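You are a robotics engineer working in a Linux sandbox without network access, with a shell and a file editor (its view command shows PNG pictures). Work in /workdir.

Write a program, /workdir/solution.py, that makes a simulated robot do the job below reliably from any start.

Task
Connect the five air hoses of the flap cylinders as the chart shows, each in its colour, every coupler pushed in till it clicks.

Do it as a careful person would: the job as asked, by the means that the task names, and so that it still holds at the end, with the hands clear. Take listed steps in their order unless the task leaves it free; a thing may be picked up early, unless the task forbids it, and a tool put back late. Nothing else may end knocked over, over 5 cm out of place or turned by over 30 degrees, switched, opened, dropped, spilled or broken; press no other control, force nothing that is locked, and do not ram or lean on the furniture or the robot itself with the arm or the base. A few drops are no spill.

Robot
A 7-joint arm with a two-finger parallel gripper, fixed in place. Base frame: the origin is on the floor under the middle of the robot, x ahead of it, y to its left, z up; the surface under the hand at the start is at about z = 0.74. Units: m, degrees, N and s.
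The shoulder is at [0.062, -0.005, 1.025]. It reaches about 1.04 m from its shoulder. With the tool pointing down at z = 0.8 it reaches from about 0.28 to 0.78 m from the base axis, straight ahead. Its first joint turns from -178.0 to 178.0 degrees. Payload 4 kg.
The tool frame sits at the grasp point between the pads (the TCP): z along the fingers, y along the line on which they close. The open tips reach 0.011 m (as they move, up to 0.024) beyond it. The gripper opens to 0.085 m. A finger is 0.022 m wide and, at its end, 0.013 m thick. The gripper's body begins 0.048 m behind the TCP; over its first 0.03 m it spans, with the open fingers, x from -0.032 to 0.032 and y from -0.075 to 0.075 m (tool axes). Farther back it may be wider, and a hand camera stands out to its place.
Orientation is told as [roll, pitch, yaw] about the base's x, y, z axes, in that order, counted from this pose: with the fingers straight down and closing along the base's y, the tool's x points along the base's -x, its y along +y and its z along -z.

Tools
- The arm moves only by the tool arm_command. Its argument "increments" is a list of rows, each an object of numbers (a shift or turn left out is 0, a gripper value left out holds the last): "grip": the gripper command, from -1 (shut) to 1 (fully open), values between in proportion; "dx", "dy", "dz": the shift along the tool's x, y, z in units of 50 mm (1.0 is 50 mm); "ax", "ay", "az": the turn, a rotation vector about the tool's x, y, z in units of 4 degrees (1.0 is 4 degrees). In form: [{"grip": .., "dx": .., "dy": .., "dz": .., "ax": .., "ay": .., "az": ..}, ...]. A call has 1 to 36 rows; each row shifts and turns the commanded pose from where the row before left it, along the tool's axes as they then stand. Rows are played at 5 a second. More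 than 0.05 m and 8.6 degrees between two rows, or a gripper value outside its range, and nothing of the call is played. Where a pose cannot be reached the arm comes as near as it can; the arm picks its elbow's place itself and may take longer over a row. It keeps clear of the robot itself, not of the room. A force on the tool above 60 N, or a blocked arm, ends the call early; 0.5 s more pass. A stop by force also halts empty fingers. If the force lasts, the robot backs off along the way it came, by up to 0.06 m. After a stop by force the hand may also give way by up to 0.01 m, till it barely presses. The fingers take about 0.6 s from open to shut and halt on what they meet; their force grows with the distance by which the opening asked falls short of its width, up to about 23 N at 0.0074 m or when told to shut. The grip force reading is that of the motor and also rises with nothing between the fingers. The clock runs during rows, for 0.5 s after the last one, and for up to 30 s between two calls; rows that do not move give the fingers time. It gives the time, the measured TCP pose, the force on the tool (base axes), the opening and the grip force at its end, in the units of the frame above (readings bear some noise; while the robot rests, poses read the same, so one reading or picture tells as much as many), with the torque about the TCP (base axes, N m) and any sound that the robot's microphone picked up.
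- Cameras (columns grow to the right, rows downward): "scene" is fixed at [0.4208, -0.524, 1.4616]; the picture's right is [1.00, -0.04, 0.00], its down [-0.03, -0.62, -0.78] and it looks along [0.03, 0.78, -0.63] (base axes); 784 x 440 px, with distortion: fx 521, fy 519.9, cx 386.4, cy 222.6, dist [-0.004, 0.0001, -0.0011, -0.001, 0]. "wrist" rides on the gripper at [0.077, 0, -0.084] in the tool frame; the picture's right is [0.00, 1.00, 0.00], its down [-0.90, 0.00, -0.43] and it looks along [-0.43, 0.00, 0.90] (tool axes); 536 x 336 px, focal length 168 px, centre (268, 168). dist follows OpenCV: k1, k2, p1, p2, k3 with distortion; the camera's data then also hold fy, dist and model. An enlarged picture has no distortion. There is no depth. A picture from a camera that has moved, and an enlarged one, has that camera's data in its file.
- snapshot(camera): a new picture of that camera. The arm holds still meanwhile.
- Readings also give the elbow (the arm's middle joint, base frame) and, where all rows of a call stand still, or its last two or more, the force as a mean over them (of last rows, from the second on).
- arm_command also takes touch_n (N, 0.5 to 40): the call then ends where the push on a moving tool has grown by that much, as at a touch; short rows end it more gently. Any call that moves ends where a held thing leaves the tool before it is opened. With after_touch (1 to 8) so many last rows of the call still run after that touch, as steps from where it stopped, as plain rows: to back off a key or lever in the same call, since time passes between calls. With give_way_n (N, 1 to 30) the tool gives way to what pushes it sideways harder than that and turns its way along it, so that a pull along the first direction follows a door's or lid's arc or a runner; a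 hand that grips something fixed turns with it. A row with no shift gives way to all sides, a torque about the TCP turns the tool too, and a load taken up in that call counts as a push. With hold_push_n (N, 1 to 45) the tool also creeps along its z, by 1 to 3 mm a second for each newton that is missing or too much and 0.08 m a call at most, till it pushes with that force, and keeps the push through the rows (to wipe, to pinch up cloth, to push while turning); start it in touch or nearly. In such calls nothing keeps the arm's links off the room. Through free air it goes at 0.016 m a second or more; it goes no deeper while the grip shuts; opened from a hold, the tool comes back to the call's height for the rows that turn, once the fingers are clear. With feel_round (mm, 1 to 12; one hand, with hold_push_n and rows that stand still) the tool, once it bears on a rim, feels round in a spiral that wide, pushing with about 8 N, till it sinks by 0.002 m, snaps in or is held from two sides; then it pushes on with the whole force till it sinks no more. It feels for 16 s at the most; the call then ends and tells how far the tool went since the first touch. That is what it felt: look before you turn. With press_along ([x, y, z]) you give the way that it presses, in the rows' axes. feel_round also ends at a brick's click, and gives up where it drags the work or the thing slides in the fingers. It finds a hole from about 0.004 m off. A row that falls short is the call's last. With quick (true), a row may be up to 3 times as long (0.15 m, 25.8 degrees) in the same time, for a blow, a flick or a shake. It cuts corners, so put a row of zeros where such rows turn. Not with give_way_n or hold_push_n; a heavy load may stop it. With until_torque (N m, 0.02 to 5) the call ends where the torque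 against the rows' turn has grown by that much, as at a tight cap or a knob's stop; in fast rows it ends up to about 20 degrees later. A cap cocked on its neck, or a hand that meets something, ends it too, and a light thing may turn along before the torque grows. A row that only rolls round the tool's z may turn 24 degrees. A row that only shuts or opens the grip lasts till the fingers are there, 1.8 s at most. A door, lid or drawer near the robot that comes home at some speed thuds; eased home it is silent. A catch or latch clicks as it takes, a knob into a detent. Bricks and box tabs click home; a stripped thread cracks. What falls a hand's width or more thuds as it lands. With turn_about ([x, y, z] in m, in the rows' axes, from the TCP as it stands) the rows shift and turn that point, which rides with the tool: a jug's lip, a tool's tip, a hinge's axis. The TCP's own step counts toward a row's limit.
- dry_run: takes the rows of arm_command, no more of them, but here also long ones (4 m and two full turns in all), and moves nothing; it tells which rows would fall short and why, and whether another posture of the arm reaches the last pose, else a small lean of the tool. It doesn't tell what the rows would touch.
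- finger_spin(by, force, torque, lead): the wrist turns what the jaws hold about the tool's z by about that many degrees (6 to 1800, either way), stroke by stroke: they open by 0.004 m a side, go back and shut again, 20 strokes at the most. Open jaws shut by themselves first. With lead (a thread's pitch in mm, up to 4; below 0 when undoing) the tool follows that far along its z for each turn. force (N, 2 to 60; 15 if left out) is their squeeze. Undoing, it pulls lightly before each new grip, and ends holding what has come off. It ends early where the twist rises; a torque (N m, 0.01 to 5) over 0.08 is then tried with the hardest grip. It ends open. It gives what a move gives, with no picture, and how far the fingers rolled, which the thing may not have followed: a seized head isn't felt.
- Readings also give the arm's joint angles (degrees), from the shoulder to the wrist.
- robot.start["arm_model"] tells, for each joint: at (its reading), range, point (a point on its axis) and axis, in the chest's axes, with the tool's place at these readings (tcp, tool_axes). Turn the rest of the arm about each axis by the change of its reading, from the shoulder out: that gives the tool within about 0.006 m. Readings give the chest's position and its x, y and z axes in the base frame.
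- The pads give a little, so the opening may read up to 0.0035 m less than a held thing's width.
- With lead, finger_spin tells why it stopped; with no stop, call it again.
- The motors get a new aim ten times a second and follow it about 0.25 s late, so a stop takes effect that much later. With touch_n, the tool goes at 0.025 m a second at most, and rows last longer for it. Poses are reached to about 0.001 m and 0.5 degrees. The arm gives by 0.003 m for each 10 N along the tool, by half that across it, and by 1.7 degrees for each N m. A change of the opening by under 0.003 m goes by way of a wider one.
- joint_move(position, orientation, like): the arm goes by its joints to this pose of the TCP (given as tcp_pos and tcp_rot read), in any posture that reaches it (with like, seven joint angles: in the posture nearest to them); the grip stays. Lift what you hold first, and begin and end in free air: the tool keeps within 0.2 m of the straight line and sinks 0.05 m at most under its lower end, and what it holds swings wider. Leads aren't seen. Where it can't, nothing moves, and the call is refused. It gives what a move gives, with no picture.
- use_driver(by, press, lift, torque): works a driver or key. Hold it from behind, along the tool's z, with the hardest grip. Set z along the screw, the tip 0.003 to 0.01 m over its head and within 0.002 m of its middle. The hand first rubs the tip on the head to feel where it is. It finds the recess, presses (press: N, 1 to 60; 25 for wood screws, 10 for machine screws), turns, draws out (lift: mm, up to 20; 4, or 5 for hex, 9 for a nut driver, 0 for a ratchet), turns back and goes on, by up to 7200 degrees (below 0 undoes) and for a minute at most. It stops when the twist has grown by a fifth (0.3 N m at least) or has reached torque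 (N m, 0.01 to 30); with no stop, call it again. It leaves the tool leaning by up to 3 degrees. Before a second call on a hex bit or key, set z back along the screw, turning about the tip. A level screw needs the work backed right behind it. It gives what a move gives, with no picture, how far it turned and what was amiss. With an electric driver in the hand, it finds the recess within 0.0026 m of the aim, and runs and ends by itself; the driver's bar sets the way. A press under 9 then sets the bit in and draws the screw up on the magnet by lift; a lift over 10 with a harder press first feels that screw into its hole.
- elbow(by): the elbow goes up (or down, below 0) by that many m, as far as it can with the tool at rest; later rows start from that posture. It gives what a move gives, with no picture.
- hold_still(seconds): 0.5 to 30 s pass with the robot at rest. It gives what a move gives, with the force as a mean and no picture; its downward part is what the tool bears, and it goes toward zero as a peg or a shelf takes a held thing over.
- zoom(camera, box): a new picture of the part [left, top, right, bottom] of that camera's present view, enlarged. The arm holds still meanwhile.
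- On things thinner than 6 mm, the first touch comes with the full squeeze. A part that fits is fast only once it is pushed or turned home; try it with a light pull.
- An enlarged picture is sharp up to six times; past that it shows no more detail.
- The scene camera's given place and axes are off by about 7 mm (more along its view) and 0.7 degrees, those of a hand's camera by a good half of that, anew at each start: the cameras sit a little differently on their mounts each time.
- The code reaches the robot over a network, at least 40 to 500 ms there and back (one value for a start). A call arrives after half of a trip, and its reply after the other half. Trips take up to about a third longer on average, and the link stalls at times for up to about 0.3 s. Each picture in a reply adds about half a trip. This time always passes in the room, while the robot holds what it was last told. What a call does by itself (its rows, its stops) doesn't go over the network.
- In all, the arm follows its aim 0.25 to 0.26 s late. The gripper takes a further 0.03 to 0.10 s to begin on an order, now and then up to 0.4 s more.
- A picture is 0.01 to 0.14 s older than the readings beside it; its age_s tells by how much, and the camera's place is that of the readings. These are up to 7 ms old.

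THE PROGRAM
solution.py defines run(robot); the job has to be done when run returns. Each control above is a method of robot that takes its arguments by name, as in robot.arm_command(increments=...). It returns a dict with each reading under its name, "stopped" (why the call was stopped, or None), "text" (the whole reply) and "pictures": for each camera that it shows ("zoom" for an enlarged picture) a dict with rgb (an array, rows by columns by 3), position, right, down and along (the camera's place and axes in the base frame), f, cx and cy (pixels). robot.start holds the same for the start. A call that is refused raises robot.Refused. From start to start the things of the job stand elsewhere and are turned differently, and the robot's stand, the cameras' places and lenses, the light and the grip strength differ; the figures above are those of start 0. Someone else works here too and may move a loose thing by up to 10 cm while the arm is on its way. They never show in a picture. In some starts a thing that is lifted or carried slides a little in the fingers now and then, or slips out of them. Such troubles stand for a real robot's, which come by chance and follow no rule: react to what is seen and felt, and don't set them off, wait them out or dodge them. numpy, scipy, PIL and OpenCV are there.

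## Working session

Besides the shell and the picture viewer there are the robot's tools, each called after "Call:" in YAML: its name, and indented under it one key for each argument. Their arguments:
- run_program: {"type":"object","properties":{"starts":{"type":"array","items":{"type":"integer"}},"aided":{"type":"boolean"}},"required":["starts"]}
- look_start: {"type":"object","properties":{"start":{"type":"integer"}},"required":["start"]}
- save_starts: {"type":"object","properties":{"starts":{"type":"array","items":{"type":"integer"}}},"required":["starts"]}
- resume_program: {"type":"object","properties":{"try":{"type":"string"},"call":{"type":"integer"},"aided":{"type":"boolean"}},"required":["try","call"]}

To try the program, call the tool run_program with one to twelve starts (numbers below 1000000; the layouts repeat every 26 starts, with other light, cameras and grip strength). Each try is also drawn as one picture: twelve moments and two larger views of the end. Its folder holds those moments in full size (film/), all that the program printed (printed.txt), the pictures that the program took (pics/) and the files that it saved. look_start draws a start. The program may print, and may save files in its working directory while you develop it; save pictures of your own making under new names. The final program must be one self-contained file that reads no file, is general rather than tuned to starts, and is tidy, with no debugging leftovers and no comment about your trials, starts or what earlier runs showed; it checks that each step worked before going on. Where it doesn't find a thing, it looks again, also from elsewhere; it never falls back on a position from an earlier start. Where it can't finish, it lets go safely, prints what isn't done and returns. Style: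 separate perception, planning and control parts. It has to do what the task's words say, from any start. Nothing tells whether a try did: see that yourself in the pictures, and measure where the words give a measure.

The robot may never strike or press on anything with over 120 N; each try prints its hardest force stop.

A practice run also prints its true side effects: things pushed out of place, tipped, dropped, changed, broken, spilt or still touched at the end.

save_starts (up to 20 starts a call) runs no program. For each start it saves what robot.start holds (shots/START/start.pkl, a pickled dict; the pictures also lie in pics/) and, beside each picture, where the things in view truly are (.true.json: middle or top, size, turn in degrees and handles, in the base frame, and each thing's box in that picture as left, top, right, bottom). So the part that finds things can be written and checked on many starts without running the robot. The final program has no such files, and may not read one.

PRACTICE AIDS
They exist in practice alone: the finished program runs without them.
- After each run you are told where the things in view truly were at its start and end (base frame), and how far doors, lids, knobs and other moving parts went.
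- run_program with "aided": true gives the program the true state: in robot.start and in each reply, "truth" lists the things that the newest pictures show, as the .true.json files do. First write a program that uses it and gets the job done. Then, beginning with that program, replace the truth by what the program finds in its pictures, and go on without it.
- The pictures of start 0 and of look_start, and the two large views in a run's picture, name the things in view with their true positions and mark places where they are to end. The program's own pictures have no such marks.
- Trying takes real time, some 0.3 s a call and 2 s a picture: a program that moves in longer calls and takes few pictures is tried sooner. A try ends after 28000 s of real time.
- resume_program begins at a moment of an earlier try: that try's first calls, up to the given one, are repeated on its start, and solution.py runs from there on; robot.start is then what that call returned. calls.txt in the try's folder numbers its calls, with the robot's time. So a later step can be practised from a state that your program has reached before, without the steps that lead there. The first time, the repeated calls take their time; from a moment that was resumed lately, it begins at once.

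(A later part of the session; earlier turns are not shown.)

Call:
run_program:
  starts: [100,101,102,103,104,105,106,107,108,109,110,111]

```text
start 100: the program ran to its end; ended at 774 s after 312 calls; force stops 0; side effects: none; picture: runs/024_start100/film.png
truly, at the start (base frame, m): air hose middle [0.266, 0.364, 0.744]; hose coupler middle [0.144, 0.509, 0.747], turned 44.0 degrees; hose coupler middle [0.381, 0.213, 0.747], turned -143.0 degrees; air hose middle [0.301, 0.428, 0.744]; hose coupler middle [0.168, 0.563, 0.747], turned 39.0 degrees; hose coupler middle [0.427, 0.287, 0.747], turned -141.0 degrees; air hose middle [0.384, 0.411, 0.744]; hose coupler middle [0.237, 0.53, 0.747], turned 52.0 degrees; hose coupler middle [0.525, 0.285, 0.747], turned -132.0 degrees; air hose middle [0.674, 0.057, 0.744]; hose coupler middle [0.546, 0.197, 0.747], turned 37.0 degrees; hose coupler middle [0.795, -0.089, 0.747], turned -143.0 degrees; air hose middle [0.603, 0.1, 0.744]; hose coupler middle [0.481, 0.245, 0.747], turned 41.0 degrees; hose coupler middle [0.719, -0.05, 0.747], turned -143.0 degrees
truly, at the end (base frame, m): air hose middle [0.544, 0.454, 0.894]; hose coupler middle [0.52, 0.541, 0.801], turned 107.0 degrees; hose coupler middle [0.569, 0.358, 0.801], turned -88.0 degrees; air hose middle [0.487, 0.442, 0.899]; hose coupler middle [0.438, 0.488, 0.801], turned 86.0 degrees; hose coupler middle [0.538, 0.388, 0.801], turned -104.0 degrees; air hose middle [0.434, 0.498, 0.889]; hose coupler middle [0.354, 0.573, 0.801], turned 6.0 degrees; hose coupler middle [0.507, 0.419, 0.801], turned -150.0 degrees; air hose middle [0.666, 0.259, 0.902]; hose coupler middle [0.632, 0.295, 0.801], turned 18.0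 degrees; hose coupler middle [0.7, 0.226, 0.801], turned -158.0 degrees; air hose middle [0.695, 0.239, 0.876]; hose coupler middle [0.601, 0.325, 0.801], turned 133.0 degrees; hose coupler middle [0.785, 0.142, 0.801], turned -106.0 degrees
found the rig from 30 sightings of its ports
the chart shows: red hose from IN to AIR; yellow hose from left ROD to A; yellow hose from C to right ROD; blue hose from left REAR to B; blue hose from D to right REAR
a red coupler clicked into IN
a red coupler clicked into AIR
a yellow coupler clicked into left ROD
a yellow coupler clicked into A
a blue coupler clicked into B
a blue coupler clicked into left REAR
a yellow coupler clicked into right ROD
a yellow coupler clicked into C
a blue coupler clicked into D
a blue coupler clicked into right REAR
done: all five hoses are connected

start 101: the program ran to its end; ended at 811 s after 337 calls; force stops 0; side effects: none; picture: runs/024_start101/film.png
truly, at the start (base frame, m): air hose middle [0.297, 0.547, 0.772]; hose coupler middle [0.13, 0.629, 0.747], turned -121.0 degrees; hose coupler middle [0.474, 0.502, 0.771], turned 93.0 degrees; air hose middle [0.323, 0.315, 0.744]; hose coupler middle [0.205, 0.463, 0.747], turned 34.0 degrees; hose coupler middle [0.449, 0.173, 0.747], turned -135.0 degrees; air hose middle [0.39, 0.385, 0.744]; hose coupler middle [0.26, 0.523, 0.747], turned 52.0 degrees; hose coupler middle [0.515, 0.242, 0.747], turned -144.0 degrees; air hose middle [0.623, 0.091, 0.744]; hose coupler middle [0.484, 0.221, 0.747], turned 53.0 degrees; hose coupler middle [0.755, -0.044, 0.747], turned -138.0 degrees; air hose middle [0.785, 0.019, 0.744]; hose coupler middle [0.653, 0.155, 0.747], turned 45.0 degrees; hose coupler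 middle [0.911, -0.123, 0.747], turned -138.0 degrees
truly, at the end (base frame, m): air hose middle [0.581, 0.412, 0.894]; hose coupler middle [0.555, 0.505, 0.802], turned -60.0 degrees; hose coupler middle [0.605, 0.322, 0.801], turned 53.0 degrees; air hose middle [0.52, 0.403, 0.899]; hose coupler middle [0.473, 0.452, 0.801], turned 105.0 degrees; hose coupler middle [0.573, 0.352, 0.801], turned -121.0 degrees; air hose middle [0.467, 0.464, 0.889]; hose coupler middle [0.389, 0.537, 0.801], turned 70.0 degrees; hose coupler middle [0.542, 0.384, 0.801], turned -105.0 degrees; air hose middle [0.698, 0.227, 0.902]; hose coupler middle [0.666, 0.259, 0.801], turned 70.0 degrees; hose coupler middle [0.735, 0.19, 0.801], turned -103.0 degrees; air hose middle [0.731, 0.204, 0.876]; hose coupler middle [0.636, 0.291, 0.801], turned 66.0 degrees; hose coupler middle [0.82, 0.106, 0.801], turned -115.0 degrees
found the rig from 31 sightings of its ports
the chart shows: red hose from IN to AIR; yellow hose from left ROD to A; yellow hose from C to right ROD; blue hose from left REAR to B; blue hose from D to right REAR
laid a red hose out anew
a red coupler clicked into IN
a red coupler clicked into AIR
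a yellow coupler clicked into A
a yellow coupler clicked into left ROD
a blue coupler clicked into B
a blue coupler clicked into left REAR
a yellow coupler clicked into right ROD
a yellow coupler clicked into C
a blue coupler clicked into right REAR
a blue coupler clicked into D
done: all five hoses are connected

start 102: the program ran to its end; ended at 773 s after 333 calls; force stops 0; side effects: none; picture: runs/024_start102/film.png
truly, at the start (base frame, m): air hose middle [0.144, 0.348, 0.744]; hose coupler middle [-0.012, 0.456, 0.747], turned 59.0 degrees; hose coupler middle [0.294, 0.232, 0.747], turned -128.0 degrees; air hose middle [0.231, 0.434, 0.744]; hose coupler middle [0.124, 0.591, 0.747], turned 63.0 degrees; hose coupler middle [0.33, 0.273, 0.747], turned -153.0 degrees; air hose middle [0.268, 0.348, 0.744]; hose coupler middle [0.164, 0.506, 0.747], turned 36.0 degrees; hose coupler middle [0.365, 0.185, 0.747], turned -149.0 degrees; air hose middle [0.655, -0.12, 0.743]; hose coupler middle [0.545, -0.25, 0.688], turned 42.0 degrees; hose coupler middle [0.801, -0.004, 0.748], turned 78.0 degrees; air hose middle [0.578, -0.005, 0.749]; hose coupler middle [0.441, 0.126, 0.747], turned -131.0 degrees; hose coupler middle [0.719, -0.131, 0.747], turned 50.0 degrees
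truly, at the end (base frame, m): air hose middle [0.476, 0.382, 0.893]; hose coupler middle [0.449, 0.47, 0.801], turned 64.0 degrees; hose coupler middle [0.499, 0.286, 0.801], turned -84.0 degrees; air hose middle [0.417, 0.372, 0.899]; hose coupler middle [0.368, 0.417, 0.801], turned 58.0 degrees; hose coupler middle [0.467, 0.318, 0.801], turned -116.0 degrees; air hose middle [0.361, 0.43, 0.888]; hose coupler middle [0.283, 0.502, 0.801], turned 94.0 degrees; hose coupler middle [0.436, 0.349, 0.801], turned -107.0 degrees; air hose middle [0.596, 0.187, 0.901]; hose coupler middle [0.561, 0.224, 0.801], turned 47.0 degrees; hose coupler middle [0.629, 0.155, 0.801], turned -164.0 degrees; air hose middle [0.626, 0.168, 0.875]; hose coupler middle [0.53, 0.255, 0.801], turned -104.0 degrees; hose coupler middle [0.714, 0.071, 0.801], turned -23.0 degrees
found the rig from 31 sightings of its ports
the chart shows: red hose from IN to AIR; yellow hose from C to right ROD; yellow hose from left ROD to A; blue hose from D to right REAR; blue hose from left REAR to B
a red coupler clicked into IN
a red coupler clicked into AIR
a yellow coupler clicked into A
a yellow coupler clicked into left ROD
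a blue coupler clicked into B
a blue coupler clicked into left REAR
laid a blue hose out anew
a yellow coupler clicked into C
a yellow coupler clicked into right ROD
a blue coupler clicked into D
a blue coupler clicked into right REAR
done: all five hoses are connected

start 103: the program ran to its end; ended at 954 s after 384 calls; force stops 0; side effects: none; picture: runs/024_start103/film.png
truly, at the start (base frame, m): air hose middle [0.224, 0.278, 0.744]; hose coupler middle [0.085, 0.407, 0.747], turned 42.0 degrees; hose coupler middle [0.377, 0.167, 0.747], turned -118.0 degrees; air hose middle [0.237, 0.337, 0.744]; hose coupler middle [0.103, 0.471, 0.747], turned 53.0 degrees; hose coupler middle [0.365, 0.197, 0.747], turned -141.0 degrees; air hose middle [0.33, 0.323, 0.744]; hose coupler middle [0.187, 0.447, 0.747], turned 50.0 degrees; hose coupler middle [0.467, 0.193, 0.747], turned -133.0 degrees; air hose middle [0.42, 0.033, 0.744]; hose coupler middle [0.283, 0.164, 0.747], turned 48.0 degrees; hose coupler middle [0.55, -0.105, 0.747], turned -139.0 degrees; air hose middle [0.693, -0.001, 0.744]; hose coupler middle [0.55, 0.123, 0.747], turned 50.0 degrees; hose coupler middle [0.83, -0.132, 0.747], turned -134.0 degrees; hose chart middle [0.769, 0.454, 0.873], turned -43.0 degrees
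truly, at the end (base frame, m): air hose middle [0.473, 0.381, 0.894]; hose coupler middle [0.449, 0.47, 0.801], turned 80.0 degrees; hose coupler middle [0.499, 0.286, 0.801], turned -83.0 degrees; air hose middle [0.415, 0.37, 0.899]; hose coupler middle [0.367, 0.417, 0.801], turned 125.0 degrees; hose coupler middle [0.467, 0.318, 0.801], turned -119.0 degrees; air hose middle [0.365, 0.428, 0.889]; hose coupler middle [0.283, 0.502, 0.801], turned -12.0 degrees; hose coupler middle [0.436, 0.348, 0.801], turned -121.0 degrees; air hose middle [0.593, 0.193, 0.902]; hose coupler middle [0.56, 0.224, 0.801], turned 59.0 degrees; hose coupler middle [0.629, 0.155, 0.801], turned -103.0 degrees; air hose middle [0.627, 0.169, 0.877]; hose coupler middle [0.53, 0.255, 0.801], turned 49.0 degrees; hose coupler middle [0.714, 0.071, 0.801], turned -96.0 degrees
found the rig from 29 sightings of its ports
the chart shows: red hose from IN to AIR; yellow hose from left ROD to A; yellow hose from C to right ROD; blue hose from left REAR to B; blue hose from D to right REAR
laid a red hose out anew
laid a red hose out anew
a red coupler clicked into IN
a red coupler clicked into AIR
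a yellow coupler clicked into left ROD
a yellow coupler clicked into A
a blue coupler clicked into B
laid a blue hose out anew
a blue coupler clicked into left REAR
a yellow coupler clicked into right ROD
a yellow coupler clicked into C
a blue coupler clicked into right REAR
a blue coupler clicked into D
done: all five hoses are connected

start 104: the program ran to its end; ended at 779 s after 305 calls; force stops 0; side effects: none; picture: runs/024_start104/film.png
truly, at the start (base frame, m): air hose middle [0.185, 0.451, 0.744]; hose coupler middle [0.052, 0.586, 0.747], turned 49.0 degrees; hose coupler middle [0.311, 0.309, 0.747], turned -139.0 degrees; air hose middle [0.245, 0.457, 0.744]; hose coupler middle [0.106, 0.586, 0.747], turned 54.0 degrees; hose coupler middle [0.379, 0.322, 0.747], turned -138.0 degrees; air hose middle [0.386, 0.419, 0.744]; hose coupler middle [0.24, 0.54, 0.747], turned 53.0 degrees; hose coupler middle [0.529, 0.294, 0.747], turned -134.0 degrees; air hose middle [0.542, 0.119, 0.745]; hose coupler middle [0.452, 0.286, 0.747], turned 29.0 degrees; hose coupler middle [0.616, -0.055, 0.747], turned -158.0 degrees; air hose middle [0.616, 0.084, 0.744]; hose coupler middle [0.474, 0.209, 0.747], turned 53.0 degrees; hose coupler middle [0.747, -0.054, 0.747], turned -143.0 degrees
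truly, at the end (base frame, m): air hose middle [0.507, 0.487, 0.893]; hose coupler middle [0.484, 0.576, 0.801], turned 90.0 degrees; hose coupler middle [0.534, 0.392, 0.801], turned -81.0 degrees; air hose middle [0.451, 0.477, 0.899]; hose coupler middle [0.403, 0.523, 0.801], turned 96.0 degrees; hose coupler middle [0.503, 0.424, 0.801], turned -114.0 degrees; air hose middle [0.398, 0.533, 0.889]; hose coupler middle [0.318, 0.608, 0.801], turned -1.0 degrees; hose coupler middle [0.471, 0.454, 0.801], turned -146.0 degrees; air hose middle [0.632, 0.304, 0.901]; hose coupler middle [0.596, 0.33, 0.801], turned 107.0 degrees; hose coupler middle [0.665, 0.262, 0.801], turned -129.0 degrees; air hose middle [0.654, 0.269, 0.877]; hose coupler middle [0.565, 0.361, 0.801], turned 70.0 degrees; hose coupler middle [0.749, 0.177, 0.801], turned -93.0 degrees
found the rig from 29 sightings of its ports
the chart shows: red hose from IN to AIR; yellow hose from left ROD to A; yellow hose from C to right ROD; blue hose from left REAR to B; blue hose from D to right REAR
a red coupler clicked into IN
a red coupler clicked into AIR
a yellow coupler clicked into left ROD
a yellow coupler clicked into A
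a blue coupler clicked into B
a blue coupler clicked into left REAR
a blue coupler clicked into right REAR
a blue coupler clicked into D
a yellow coupler clicked into right ROD
a yellow coupler clicked into C
done: all five hoses are connected

start 105: the program ran to its end; ended at 710 s after 311 calls; force stops 0; side effects: none; picture: runs/024_start105/film.png
truly, at the start (base frame, m): air hose middle [0.119, 0.478, 0.744]; hose coupler middle [-0.006, 0.621, 0.747], turned 46.0 degrees; hose coupler middle [0.237, 0.33, 0.747], turned -145.0 degrees; air hose middle [0.194, 0.533, 0.744]; hose coupler middle [0.091, 0.691, 0.747], turned -150.0 degrees; hose coupler middle [0.275, 0.362, 0.747], turned -160.0 degrees; air hose middle [0.286, 0.454, 0.746]; hose coupler middle [0.119, 0.537, 0.747], turned -103.0 degrees; hose coupler middle [0.423, 0.327, 0.747], turned 37.0 degrees; air hose middle [0.511, 0.164, 0.744]; hose coupler middle [0.379, 0.3, 0.747], turned 50.0 degrees; hose coupler middle [0.637, 0.022, 0.747], turned -141.0 degrees; air hose middle [0.436, 0.109, 0.744]; hose coupler middle [0.289, 0.229, 0.747], turned 51.0 degrees; hose coupler middle [0.577, -0.018, 0.747], turned -132.0 degrees
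truly, at the end (base frame, m): air hose middle [0.438, 0.486, 0.893]; hose coupler middle [0.463, 0.392, 0.801], turned 129.0 degrees; hose coupler middle [0.414, 0.576, 0.801], turned -133.0 degrees; air hose middle [0.383, 0.478, 0.899]; hose coupler middle [0.332, 0.523, 0.8], turned 73.0 degrees; hose coupler middle [0.432, 0.423, 0.801], turned -114.0 degrees; air hose middle [0.328, 0.536, 0.888]; hose coupler middle [0.248, 0.608, 0.801], turned -63.0 degrees; hose coupler middle [0.401, 0.455, 0.8], turned -49.0 degrees; air hose middle [0.563, 0.308, 0.902]; hose coupler middle [0.525, 0.33, 0.8], turned 59.0 degrees; hose coupler middle [0.594, 0.262, 0.802], turned -89.0 degrees; air hose middle [0.585, 0.271, 0.877]; hose coupler middle [0.494, 0.361, 0.801], turned 75.0 degrees; hose coupler middle [0.678, 0.177, 0.801], turned -89.0 degrees
found the rig from 31 sightings of its ports
the chart shows: red hose from IN to AIR; yellow hose from left ROD to A; yellow hose from C to right ROD; blue hose from left REAR to B; blue hose from D to right REAR
a red coupler clicked into IN
a red coupler clicked into AIR
a yellow coupler clicked into left ROD
a yellow coupler clicked into A
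a blue coupler clicked into B
a blue coupler clicked into left REAR
a blue coupler clicked into right REAR
a blue coupler clicked into D
a yellow coupler clicked into right ROD
a yellow coupler clicked into C
done: all five hoses are connected

start 106: the program ran to its end; ended at 723 s after 314 calls; force stops 0; side effects: none; picture: runs/024_start106/film.png
truly, at the start (base frame, m): air hose middle [0.208, 0.357, 0.744]; hose coupler middle [0.072, 0.489, 0.747], turned 46.0 degrees; hose coupler middle [0.338, 0.218, 0.747], turned -132.0 degrees; air hose middle [0.326, 0.278, 0.744]; hose coupler middle [0.23, 0.441, 0.747], turned 35.0 degrees; hose coupler middle [0.415, 0.11, 0.747], turned -155.0 degrees; air hose middle [0.273, 0.423, 0.744]; hose coupler middle [0.144, 0.562, 0.747], turned 44.0 degrees; hose coupler middle [0.395, 0.277, 0.747], turned -140.0 degrees; air hose middle [0.615, 0.105, 0.744]; hose coupler middle [0.462, 0.217, 0.747], turned 55.0 degrees; hose coupler middle [0.762, -0.014, 0.747], turned -132.0 degrees; air hose middle [0.7, 0.065, 0.744]; hose coupler middle [0.555, 0.188, 0.747], turned 51.0 degrees; hose coupler middle [0.839, -0.064, 0.747], turned -133.0 degrees
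truly, at the end (base frame, m): air hose middle [0.506, 0.417, 0.892]; hose coupler middle [0.534, 0.322, 0.801], turned 125.0 degrees; hose coupler middle [0.484, 0.506, 0.801], turned -53.0 degrees; air hose middle [0.45, 0.407, 0.899]; hose coupler middle [0.403, 0.453, 0.801], turned 109.0 degrees; hose coupler middle [0.503, 0.353, 0.801], turned -116.0 degrees; air hose middle [0.4, 0.463, 0.889]; hose coupler middle [0.318, 0.537, 0.801], turned -25.0 degrees; hose coupler middle [0.472, 0.384, 0.801], turned -141.0 degrees; air hose middle [0.637, 0.231, 0.901]; hose coupler middle [0.596, 0.26, 0.801], turned 14.0 degrees; hose coupler middle [0.665, 0.191, 0.801], turned -142.0 degrees; air hose middle [0.657, 0.2, 0.877]; hose coupler middle [0.565, 0.291, 0.801], turned 55.0 degrees; hose coupler middle [0.749, 0.106, 0.801], turned -108.0 degrees
found the rig from 30 sightings of its ports
the chart shows: red hose from IN to AIR; yellow hose from left ROD to A; yellow hose from C to right ROD; blue hose from left REAR to B; blue hose from D to right REAR
a red coupler clicked into IN
a red coupler clicked into AIR
a yellow coupler clicked into left ROD
a yellow coupler clicked into A
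a blue coupler clicked into B
a blue coupler clicked into left REAR
a blue coupler clicked into D
a blue coupler clicked into right REAR
a yellow coupler clicked into right ROD
a yellow coupler clicked into C
done: all five hoses are connected

start 107: the program ran to its end; ended at 730 s after 306 calls; force stops 0; side effects: none; picture: runs/024_start107/film.png
truly, at the start (base frame, m): air hose middle [0.289, 0.312, 0.744]; hose coupler middle [0.153, 0.445, 0.747], turned 50.0 degrees; hose coupler middle [0.417, 0.173, 0.747], turned -138.0 degrees; air hose middle [0.358, 0.377, 0.744]; hose coupler middle [0.222, 0.509, 0.747], turned 52.0 degrees; hose coupler middle [0.488, 0.239, 0.747], turned -139.0 degrees; air hose middle [0.366, 0.43, 0.744]; hose coupler middle [0.225, 0.557, 0.747], turned 48.0 degrees; hose coupler middle [0.501, 0.297, 0.747], turned -135.0 degrees; air hose middle [0.72, 0.07, 0.744]; hose coupler middle [0.568, 0.183, 0.747], turned 60.0 degrees; hose coupler middle [0.867, -0.05, 0.747], turned -132.0 degrees; air hose middle [0.686, 0.007, 0.744]; hose coupler middle [0.551, 0.14, 0.747], turned 46.0 degrees; hose coupler middle [0.814, -0.133, 0.747], turned -137.0 degrees
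truly, at the end (base frame, m): air hose middle [0.579, 0.417, 0.894]; hose coupler middle [0.555, 0.505, 0.801], turned 85.0 degrees; hose coupler middle [0.605, 0.322, 0.801], turned -84.0 degrees; air hose middle [0.524, 0.408, 0.899]; hose coupler middle [0.474, 0.453, 0.801], turned 76.0 degrees; hose coupler middle [0.574, 0.353, 0.801], turned -114.0 degrees; air hose middle [0.468, 0.466, 0.889]; hose coupler middle [0.389, 0.537, 0.801], turned 63.0 degrees; hose coupler middle [0.542, 0.385, 0.801], turned -110.0 degrees; air hose middle [0.71, 0.232, 0.901]; hose coupler middle [0.667, 0.26, 0.801], turned 15.0 degrees; hose coupler middle [0.736, 0.191, 0.801], turned -130.0 degrees; air hose middle [0.729, 0.201, 0.877]; hose coupler middle [0.636, 0.29, 0.801], turned 88.0 degrees; hose coupler middle [0.82, 0.107, 0.801], turned -117.0 degrees
found the rig from 31 sightings of its ports
the chart shows: red hose from IN to AIR; yellow hose from left ROD to A; yellow hose from C to right ROD; blue hose from left REAR to B; blue hose from D to right REAR
a red coupler clicked into IN
a red coupler clicked into AIR
a yellow coupler clicked into A
a yellow coupler clicked into left ROD
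a blue coupler clicked into B
a blue coupler clicked into left REAR
a blue coupler clicked into D
a blue coupler clicked into right REAR
a yellow coupler clicked into right ROD
a yellow coupler clicked into C
done: all five hoses are connected

start 108: the program ran to its end; ended at 847 s after 343 calls; force stops 0; side effects: none; picture: runs/024_start108/film.png
truly, at the start (base frame, m): air hose middle [0.149, 0.39, 0.744]; hose coupler middle [0.016, 0.524, 0.747], turned 49.0 degrees; hose coupler middle [0.276, 0.248, 0.747], turned -139.0 degrees; air hose middle [0.16, 0.496, 0.744]; hose coupler middle [0.023, 0.627, 0.747], turned 51.0 degrees; hose coupler middle [0.29, 0.358, 0.747], turned -140.0 degrees; air hose middle [0.326, 0.401, 0.744]; hose coupler middle [0.181, 0.524, 0.747], turned 50.0 degrees; hose coupler middle [0.464, 0.272, 0.747], turned -133.0 degrees; air hose middle [0.571, 0.126, 0.749]; hose coupler middle [0.505, 0.298, 0.753], turned -163.0 degrees; hose coupler middle [0.691, -0.016, 0.747], turned 43.0 degrees; air hose middle [0.502, 0.179, 0.744]; hose coupler middle [0.354, 0.297, 0.747], turned 47.0 degrees; hose coupler middle [0.644, 0.054, 0.747], turned -131.0 degrees
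truly, at the end (base frame, m): air hose middle [0.438, 0.487, 0.894]; hose coupler middle [0.413, 0.576, 0.801], turned 74.0 degrees; hose coupler middle [0.463, 0.392, 0.801], turned -82.0 degrees; air hose middle [0.382, 0.473, 0.899]; hose coupler middle [0.332, 0.523, 0.801], turned -15.0 degrees; hose coupler middle [0.432, 0.424, 0.8], turned -169.0 degrees; air hose middle [0.325, 0.536, 0.889]; hose coupler middle [0.247, 0.608, 0.801], turned 102.0 degrees; hose coupler middle [0.401, 0.455, 0.801], turned -108.0 degrees; air hose middle [0.556, 0.291, 0.901]; hose coupler middle [0.525, 0.33, 0.801], turned -166.0 degrees; hose coupler middle [0.594, 0.261, 0.801], turned 16.0 degrees; air hose middle [0.59, 0.27, 0.876]; hose coupler middle [0.494, 0.361, 0.801], turned 27.0 degrees; hose coupler middle [0.679, 0.177, 0.801], turned 179.0 degrees
found the rig from 30 sightings of its ports
the chart shows: red hose from IN to AIR; yellow hose from C to right ROD; yellow hose from left ROD to A; blue hose from D to right REAR; blue hose from left REAR to B
a red coupler clicked into IN
a red coupler clicked into AIR
a yellow coupler clicked into A
a yellow coupler clicked into left ROD
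a blue coupler clicked into left REAR
a blue coupler clicked into B
a yellow coupler clicked into C
a yellow coupler clicked into right ROD
laid a blue hose out anew
laid a blue hose out anew
a blue coupler clicked into D
a blue coupler clicked into right REAR
done: all five hoses are connected

start 109: the program ran to its end; ended at 769 s after 310 calls; force stops 0; side effects: none; picture: runs/024_start109/film.png
truly, at the start (base frame, m): air hose middle [0.232, 0.229, 0.744]; hose coupler middle [0.097, 0.362, 0.747], turned 49.0 degrees; hose coupler middle [0.36, 0.089, 0.747], turned -138.0 degrees; air hose middle [0.225, 0.302, 0.744]; hose coupler middle [0.098, 0.443, 0.747], turned 49.0 degrees; hose coupler middle [0.346, 0.156, 0.747], turned -143.0 degrees; air hose middle [0.266, 0.372, 0.744]; hose coupler middle [0.129, 0.503, 0.747], turned 47.0 degrees; hose coupler middle [0.397, 0.235, 0.747], turned -136.0 degrees; air hose middle [0.589, 0.017, 0.746]; hose coupler middle [0.456, 0.15, 0.747], turned 44.0 degrees; hose coupler middle [0.743, -0.092, 0.747], turned -27.0 degrees; air hose middle [0.658, -0.043, 0.744]; hose coupler middle [0.553, 0.114, 0.747], turned 40.0 degrees; hose coupler middle [0.756, -0.205, 0.747], turned -148.0 degrees
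truly, at the end (base frame, m): air hose middle [0.473, 0.382, 0.893]; hose coupler middle [0.449, 0.47, 0.801], turned 96.0 degrees; hose coupler middle [0.499, 0.286, 0.801], turned -84.0 degrees; air hose middle [0.418, 0.372, 0.899]; hose coupler middle [0.368, 0.417, 0.801], turned 58.0 degrees; hose coupler middle [0.467, 0.318, 0.801], turned -114.0 degrees; air hose middle [0.361, 0.43, 0.889]; hose coupler middle [0.283, 0.502, 0.801], turned 86.0 degrees; hose coupler middle [0.436, 0.349, 0.801], turned -101.0 degrees; air hose middle [0.599, 0.199, 0.901]; hose coupler middle [0.56, 0.224, 0.801], turned 36.0 degrees; hose coupler middle [0.63, 0.155, 0.801], turned -76.0 degrees; air hose middle [0.622, 0.164, 0.878]; hose coupler middle [0.53, 0.255, 0.801], turned 32.0 degrees; hose coupler middle [0.714, 0.071, 0.801], turned -98.0 degrees
found the rig from 28 sightings of its ports
the chart shows: red hose from IN to AIR; yellow hose from left ROD to A; yellow hose from C to right ROD; blue hose from left REAR to B; blue hose from D to right REAR
a red coupler clicked into IN
a red coupler clicked into AIR
a yellow coupler clicked into A
a yellow coupler clicked into left ROD
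a blue coupler clicked into B
a blue coupler clicked into left REAR
a blue coupler clicked into right REAR
a blue coupler clicked into D
a yellow coupler clicked into right ROD
a yellow coupler clicked into C
done: all five hoses are connected

start 110: the program ran to its end; ended at 775 s after 314 calls; force stops 0; side effects: none; picture: runs/024_start110/film.png
truly, at the start (base frame, m): air hose middle [0.217, 0.417, 0.744]; hose coupler middle [0.089, 0.558, 0.747], turned 46.0 degrees; hose coupler middle [0.337, 0.271, 0.747], turned -141.0 degrees; air hose middle [0.333, 0.412, 0.744]; hose coupler middle [0.172, 0.513, 0.747], turned 53.0 degrees; hose coupler middle [0.488, 0.304, 0.747], turned -128.0 degrees; air hose middle [0.282, 0.513, 0.744]; hose coupler middle [0.139, 0.638, 0.747], turned 50.0 degrees; hose coupler middle [0.418, 0.381, 0.747], turned -134.0 degrees; air hose middle [0.577, 0.185, 0.744]; hose coupler middle [0.42, 0.29, 0.747], turned 51.0 degrees; hose coupler middle [0.73, 0.073, 0.747], turned -129.0 degrees; air hose middle [0.588, 0.079, 0.744]; hose coupler middle [0.461, 0.22, 0.747], turned 43.0 degrees; hose coupler middle [0.707, -0.069, 0.747], turned -141.0 degrees
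truly, at the end (base frame, m): air hose middle [0.508, 0.487, 0.893]; hose coupler middle [0.484, 0.576, 0.801], turned 94.0 degrees; hose coupler middle [0.534, 0.392, 0.801], turned -89.0 degrees; air hose middle [0.458, 0.476, 0.899]; hose coupler middle [0.403, 0.523, 0.801], turned 5.0 degrees; hose coupler middle [0.503, 0.423, 0.801], turned -151.0 degrees; air hose middle [0.399, 0.533, 0.889]; hose coupler middle [0.318, 0.608, 0.801], turned -12.0 degrees; hose coupler middle [0.472, 0.454, 0.801], turned -152.0 degrees; air hose middle [0.637, 0.301, 0.902]; hose coupler middle [0.596, 0.331, 0.801], turned 20.0 degrees; hose coupler middle [0.665, 0.261, 0.801], turned -126.0 degrees; air hose middle [0.657, 0.27, 0.877]; hose coupler middle [0.565, 0.361, 0.801], turned 72.0 degrees; hose coupler middle [0.749, 0.177, 0.801], turned -98.0 degrees
found the rig from 29 sightings of its ports
the chart shows: red hose from IN to AIR; yellow hose from C to right ROD; yellow hose from left ROD to A; blue hose from D to right REAR; blue hose from left REAR to B
a red coupler clicked into IN
a red coupler clicked into AIR
a blue coupler clicked into left REAR
a blue coupler clicked into B
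a yellow coupler clicked into left ROD
a yellow coupler clicked into A
a blue coupler clicked into D
a blue coupler clicked into right REAR
a yellow coupler clicked into right ROD
a yellow coupler clicked into C
done: all five hoses are connected

start 111: the program ran to its end; ended at 741 s after 322 calls; force stops 0; side effects: none; picture: runs/024_start111/film.png
truly, at the start (base frame, m): air hose middle [0.275, 0.471, 0.744]; hose coupler middle [0.136, 0.599, 0.747], turned 51.0 degrees; hose coupler middle [0.407, 0.335, 0.747], turned -140.0 degrees; air hose middle [0.319, 0.528, 0.744]; hose coupler middle [0.196, 0.672, 0.747], turned 42.0 degrees; hose coupler middle [0.452, 0.394, 0.747], turned -131.0 degrees; air hose middle [0.351, 0.437, 0.744]; hose coupler middle [0.241, 0.591, 0.747], turned 32.0 degrees; hose coupler middle [0.467, 0.286, 0.747], turned -143.0 degrees; air hose middle [0.737, 0.098, 0.744]; hose coupler middle [0.622, 0.248, 0.747], turned 44.0 degrees; hose coupler middle [0.846, -0.058, 0.747], turned -148.0 degrees; air hose middle [0.596, 0.065, 0.744]; hose coupler middle [0.457, 0.194, 0.747], turned 48.0 degrees; hose coupler middle [0.729, -0.07, 0.747], turned -135.0 degrees
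truly, at the end (base frame, m): air hose middle [0.579, 0.49, 0.893]; hose coupler middle [0.604, 0.393, 0.801], turned 111.0 degrees; hose coupler middle [0.555, 0.576, 0.801], turned -73.0 degrees; air hose middle [0.524, 0.478, 0.899]; hose coupler middle [0.474, 0.523, 0.8], turned 64.0 degrees; hose coupler middle [0.574, 0.423, 0.801], turned -108.0 degrees; air hose middle [0.468, 0.537, 0.889]; hose coupler middle [0.389, 0.608, 0.801], turned 79.0 degrees; hose coupler middle [0.542, 0.455, 0.801], turned -108.0 degrees; air hose middle [0.704, 0.305, 0.901]; hose coupler middle [0.666, 0.33, 0.801], turned 42.0 degrees; hose coupler middle [0.736, 0.262, 0.801], turned -98.0 degrees; air hose middle [0.729, 0.268, 0.877]; hose coupler middle [0.636, 0.361, 0.801], turned 33.0 degrees; hose coupler middle [0.82, 0.177, 0.801], turned -173.0 degrees
found the rig from 31 sightings of its ports
the chart shows: red hose from IN to AIR; yellow hose from C to right ROD; yellow hose from left ROD to A; blue hose from D to right REAR; blue hose from left REAR to B
a red coupler clicked into IN
a red coupler clicked into AIR
a yellow coupler clicked into A
a yellow coupler clicked into left ROD
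a blue coupler clicked into B
a blue coupler clicked into left REAR
a blue coupler clicked into right REAR
a blue coupler clicked into D
a yellow coupler clicked into C
a yellow coupler clicked into right ROD
done: all five hoses are connected
```

```bash
cd /workdir && md5sum solution.py dev/final_candidate_1.py && ls runs | tail -15 && ls runs/024_start100
```

```text
abeed95e08da3895b6b14411ea59d931  solution.py
abeed95e08da3895b6b14411ea59d931  dev/final_candidate_1.py
023_start55
023_start58
023_start59
024_start100
024_start101
024_start102
024_start103
024_start104
024_start105
024_start106
024_start107
024_start108
024_start109
024_start110
024_start111
calls.txt
film
film.png
pics
printed.txt
solution.py
```

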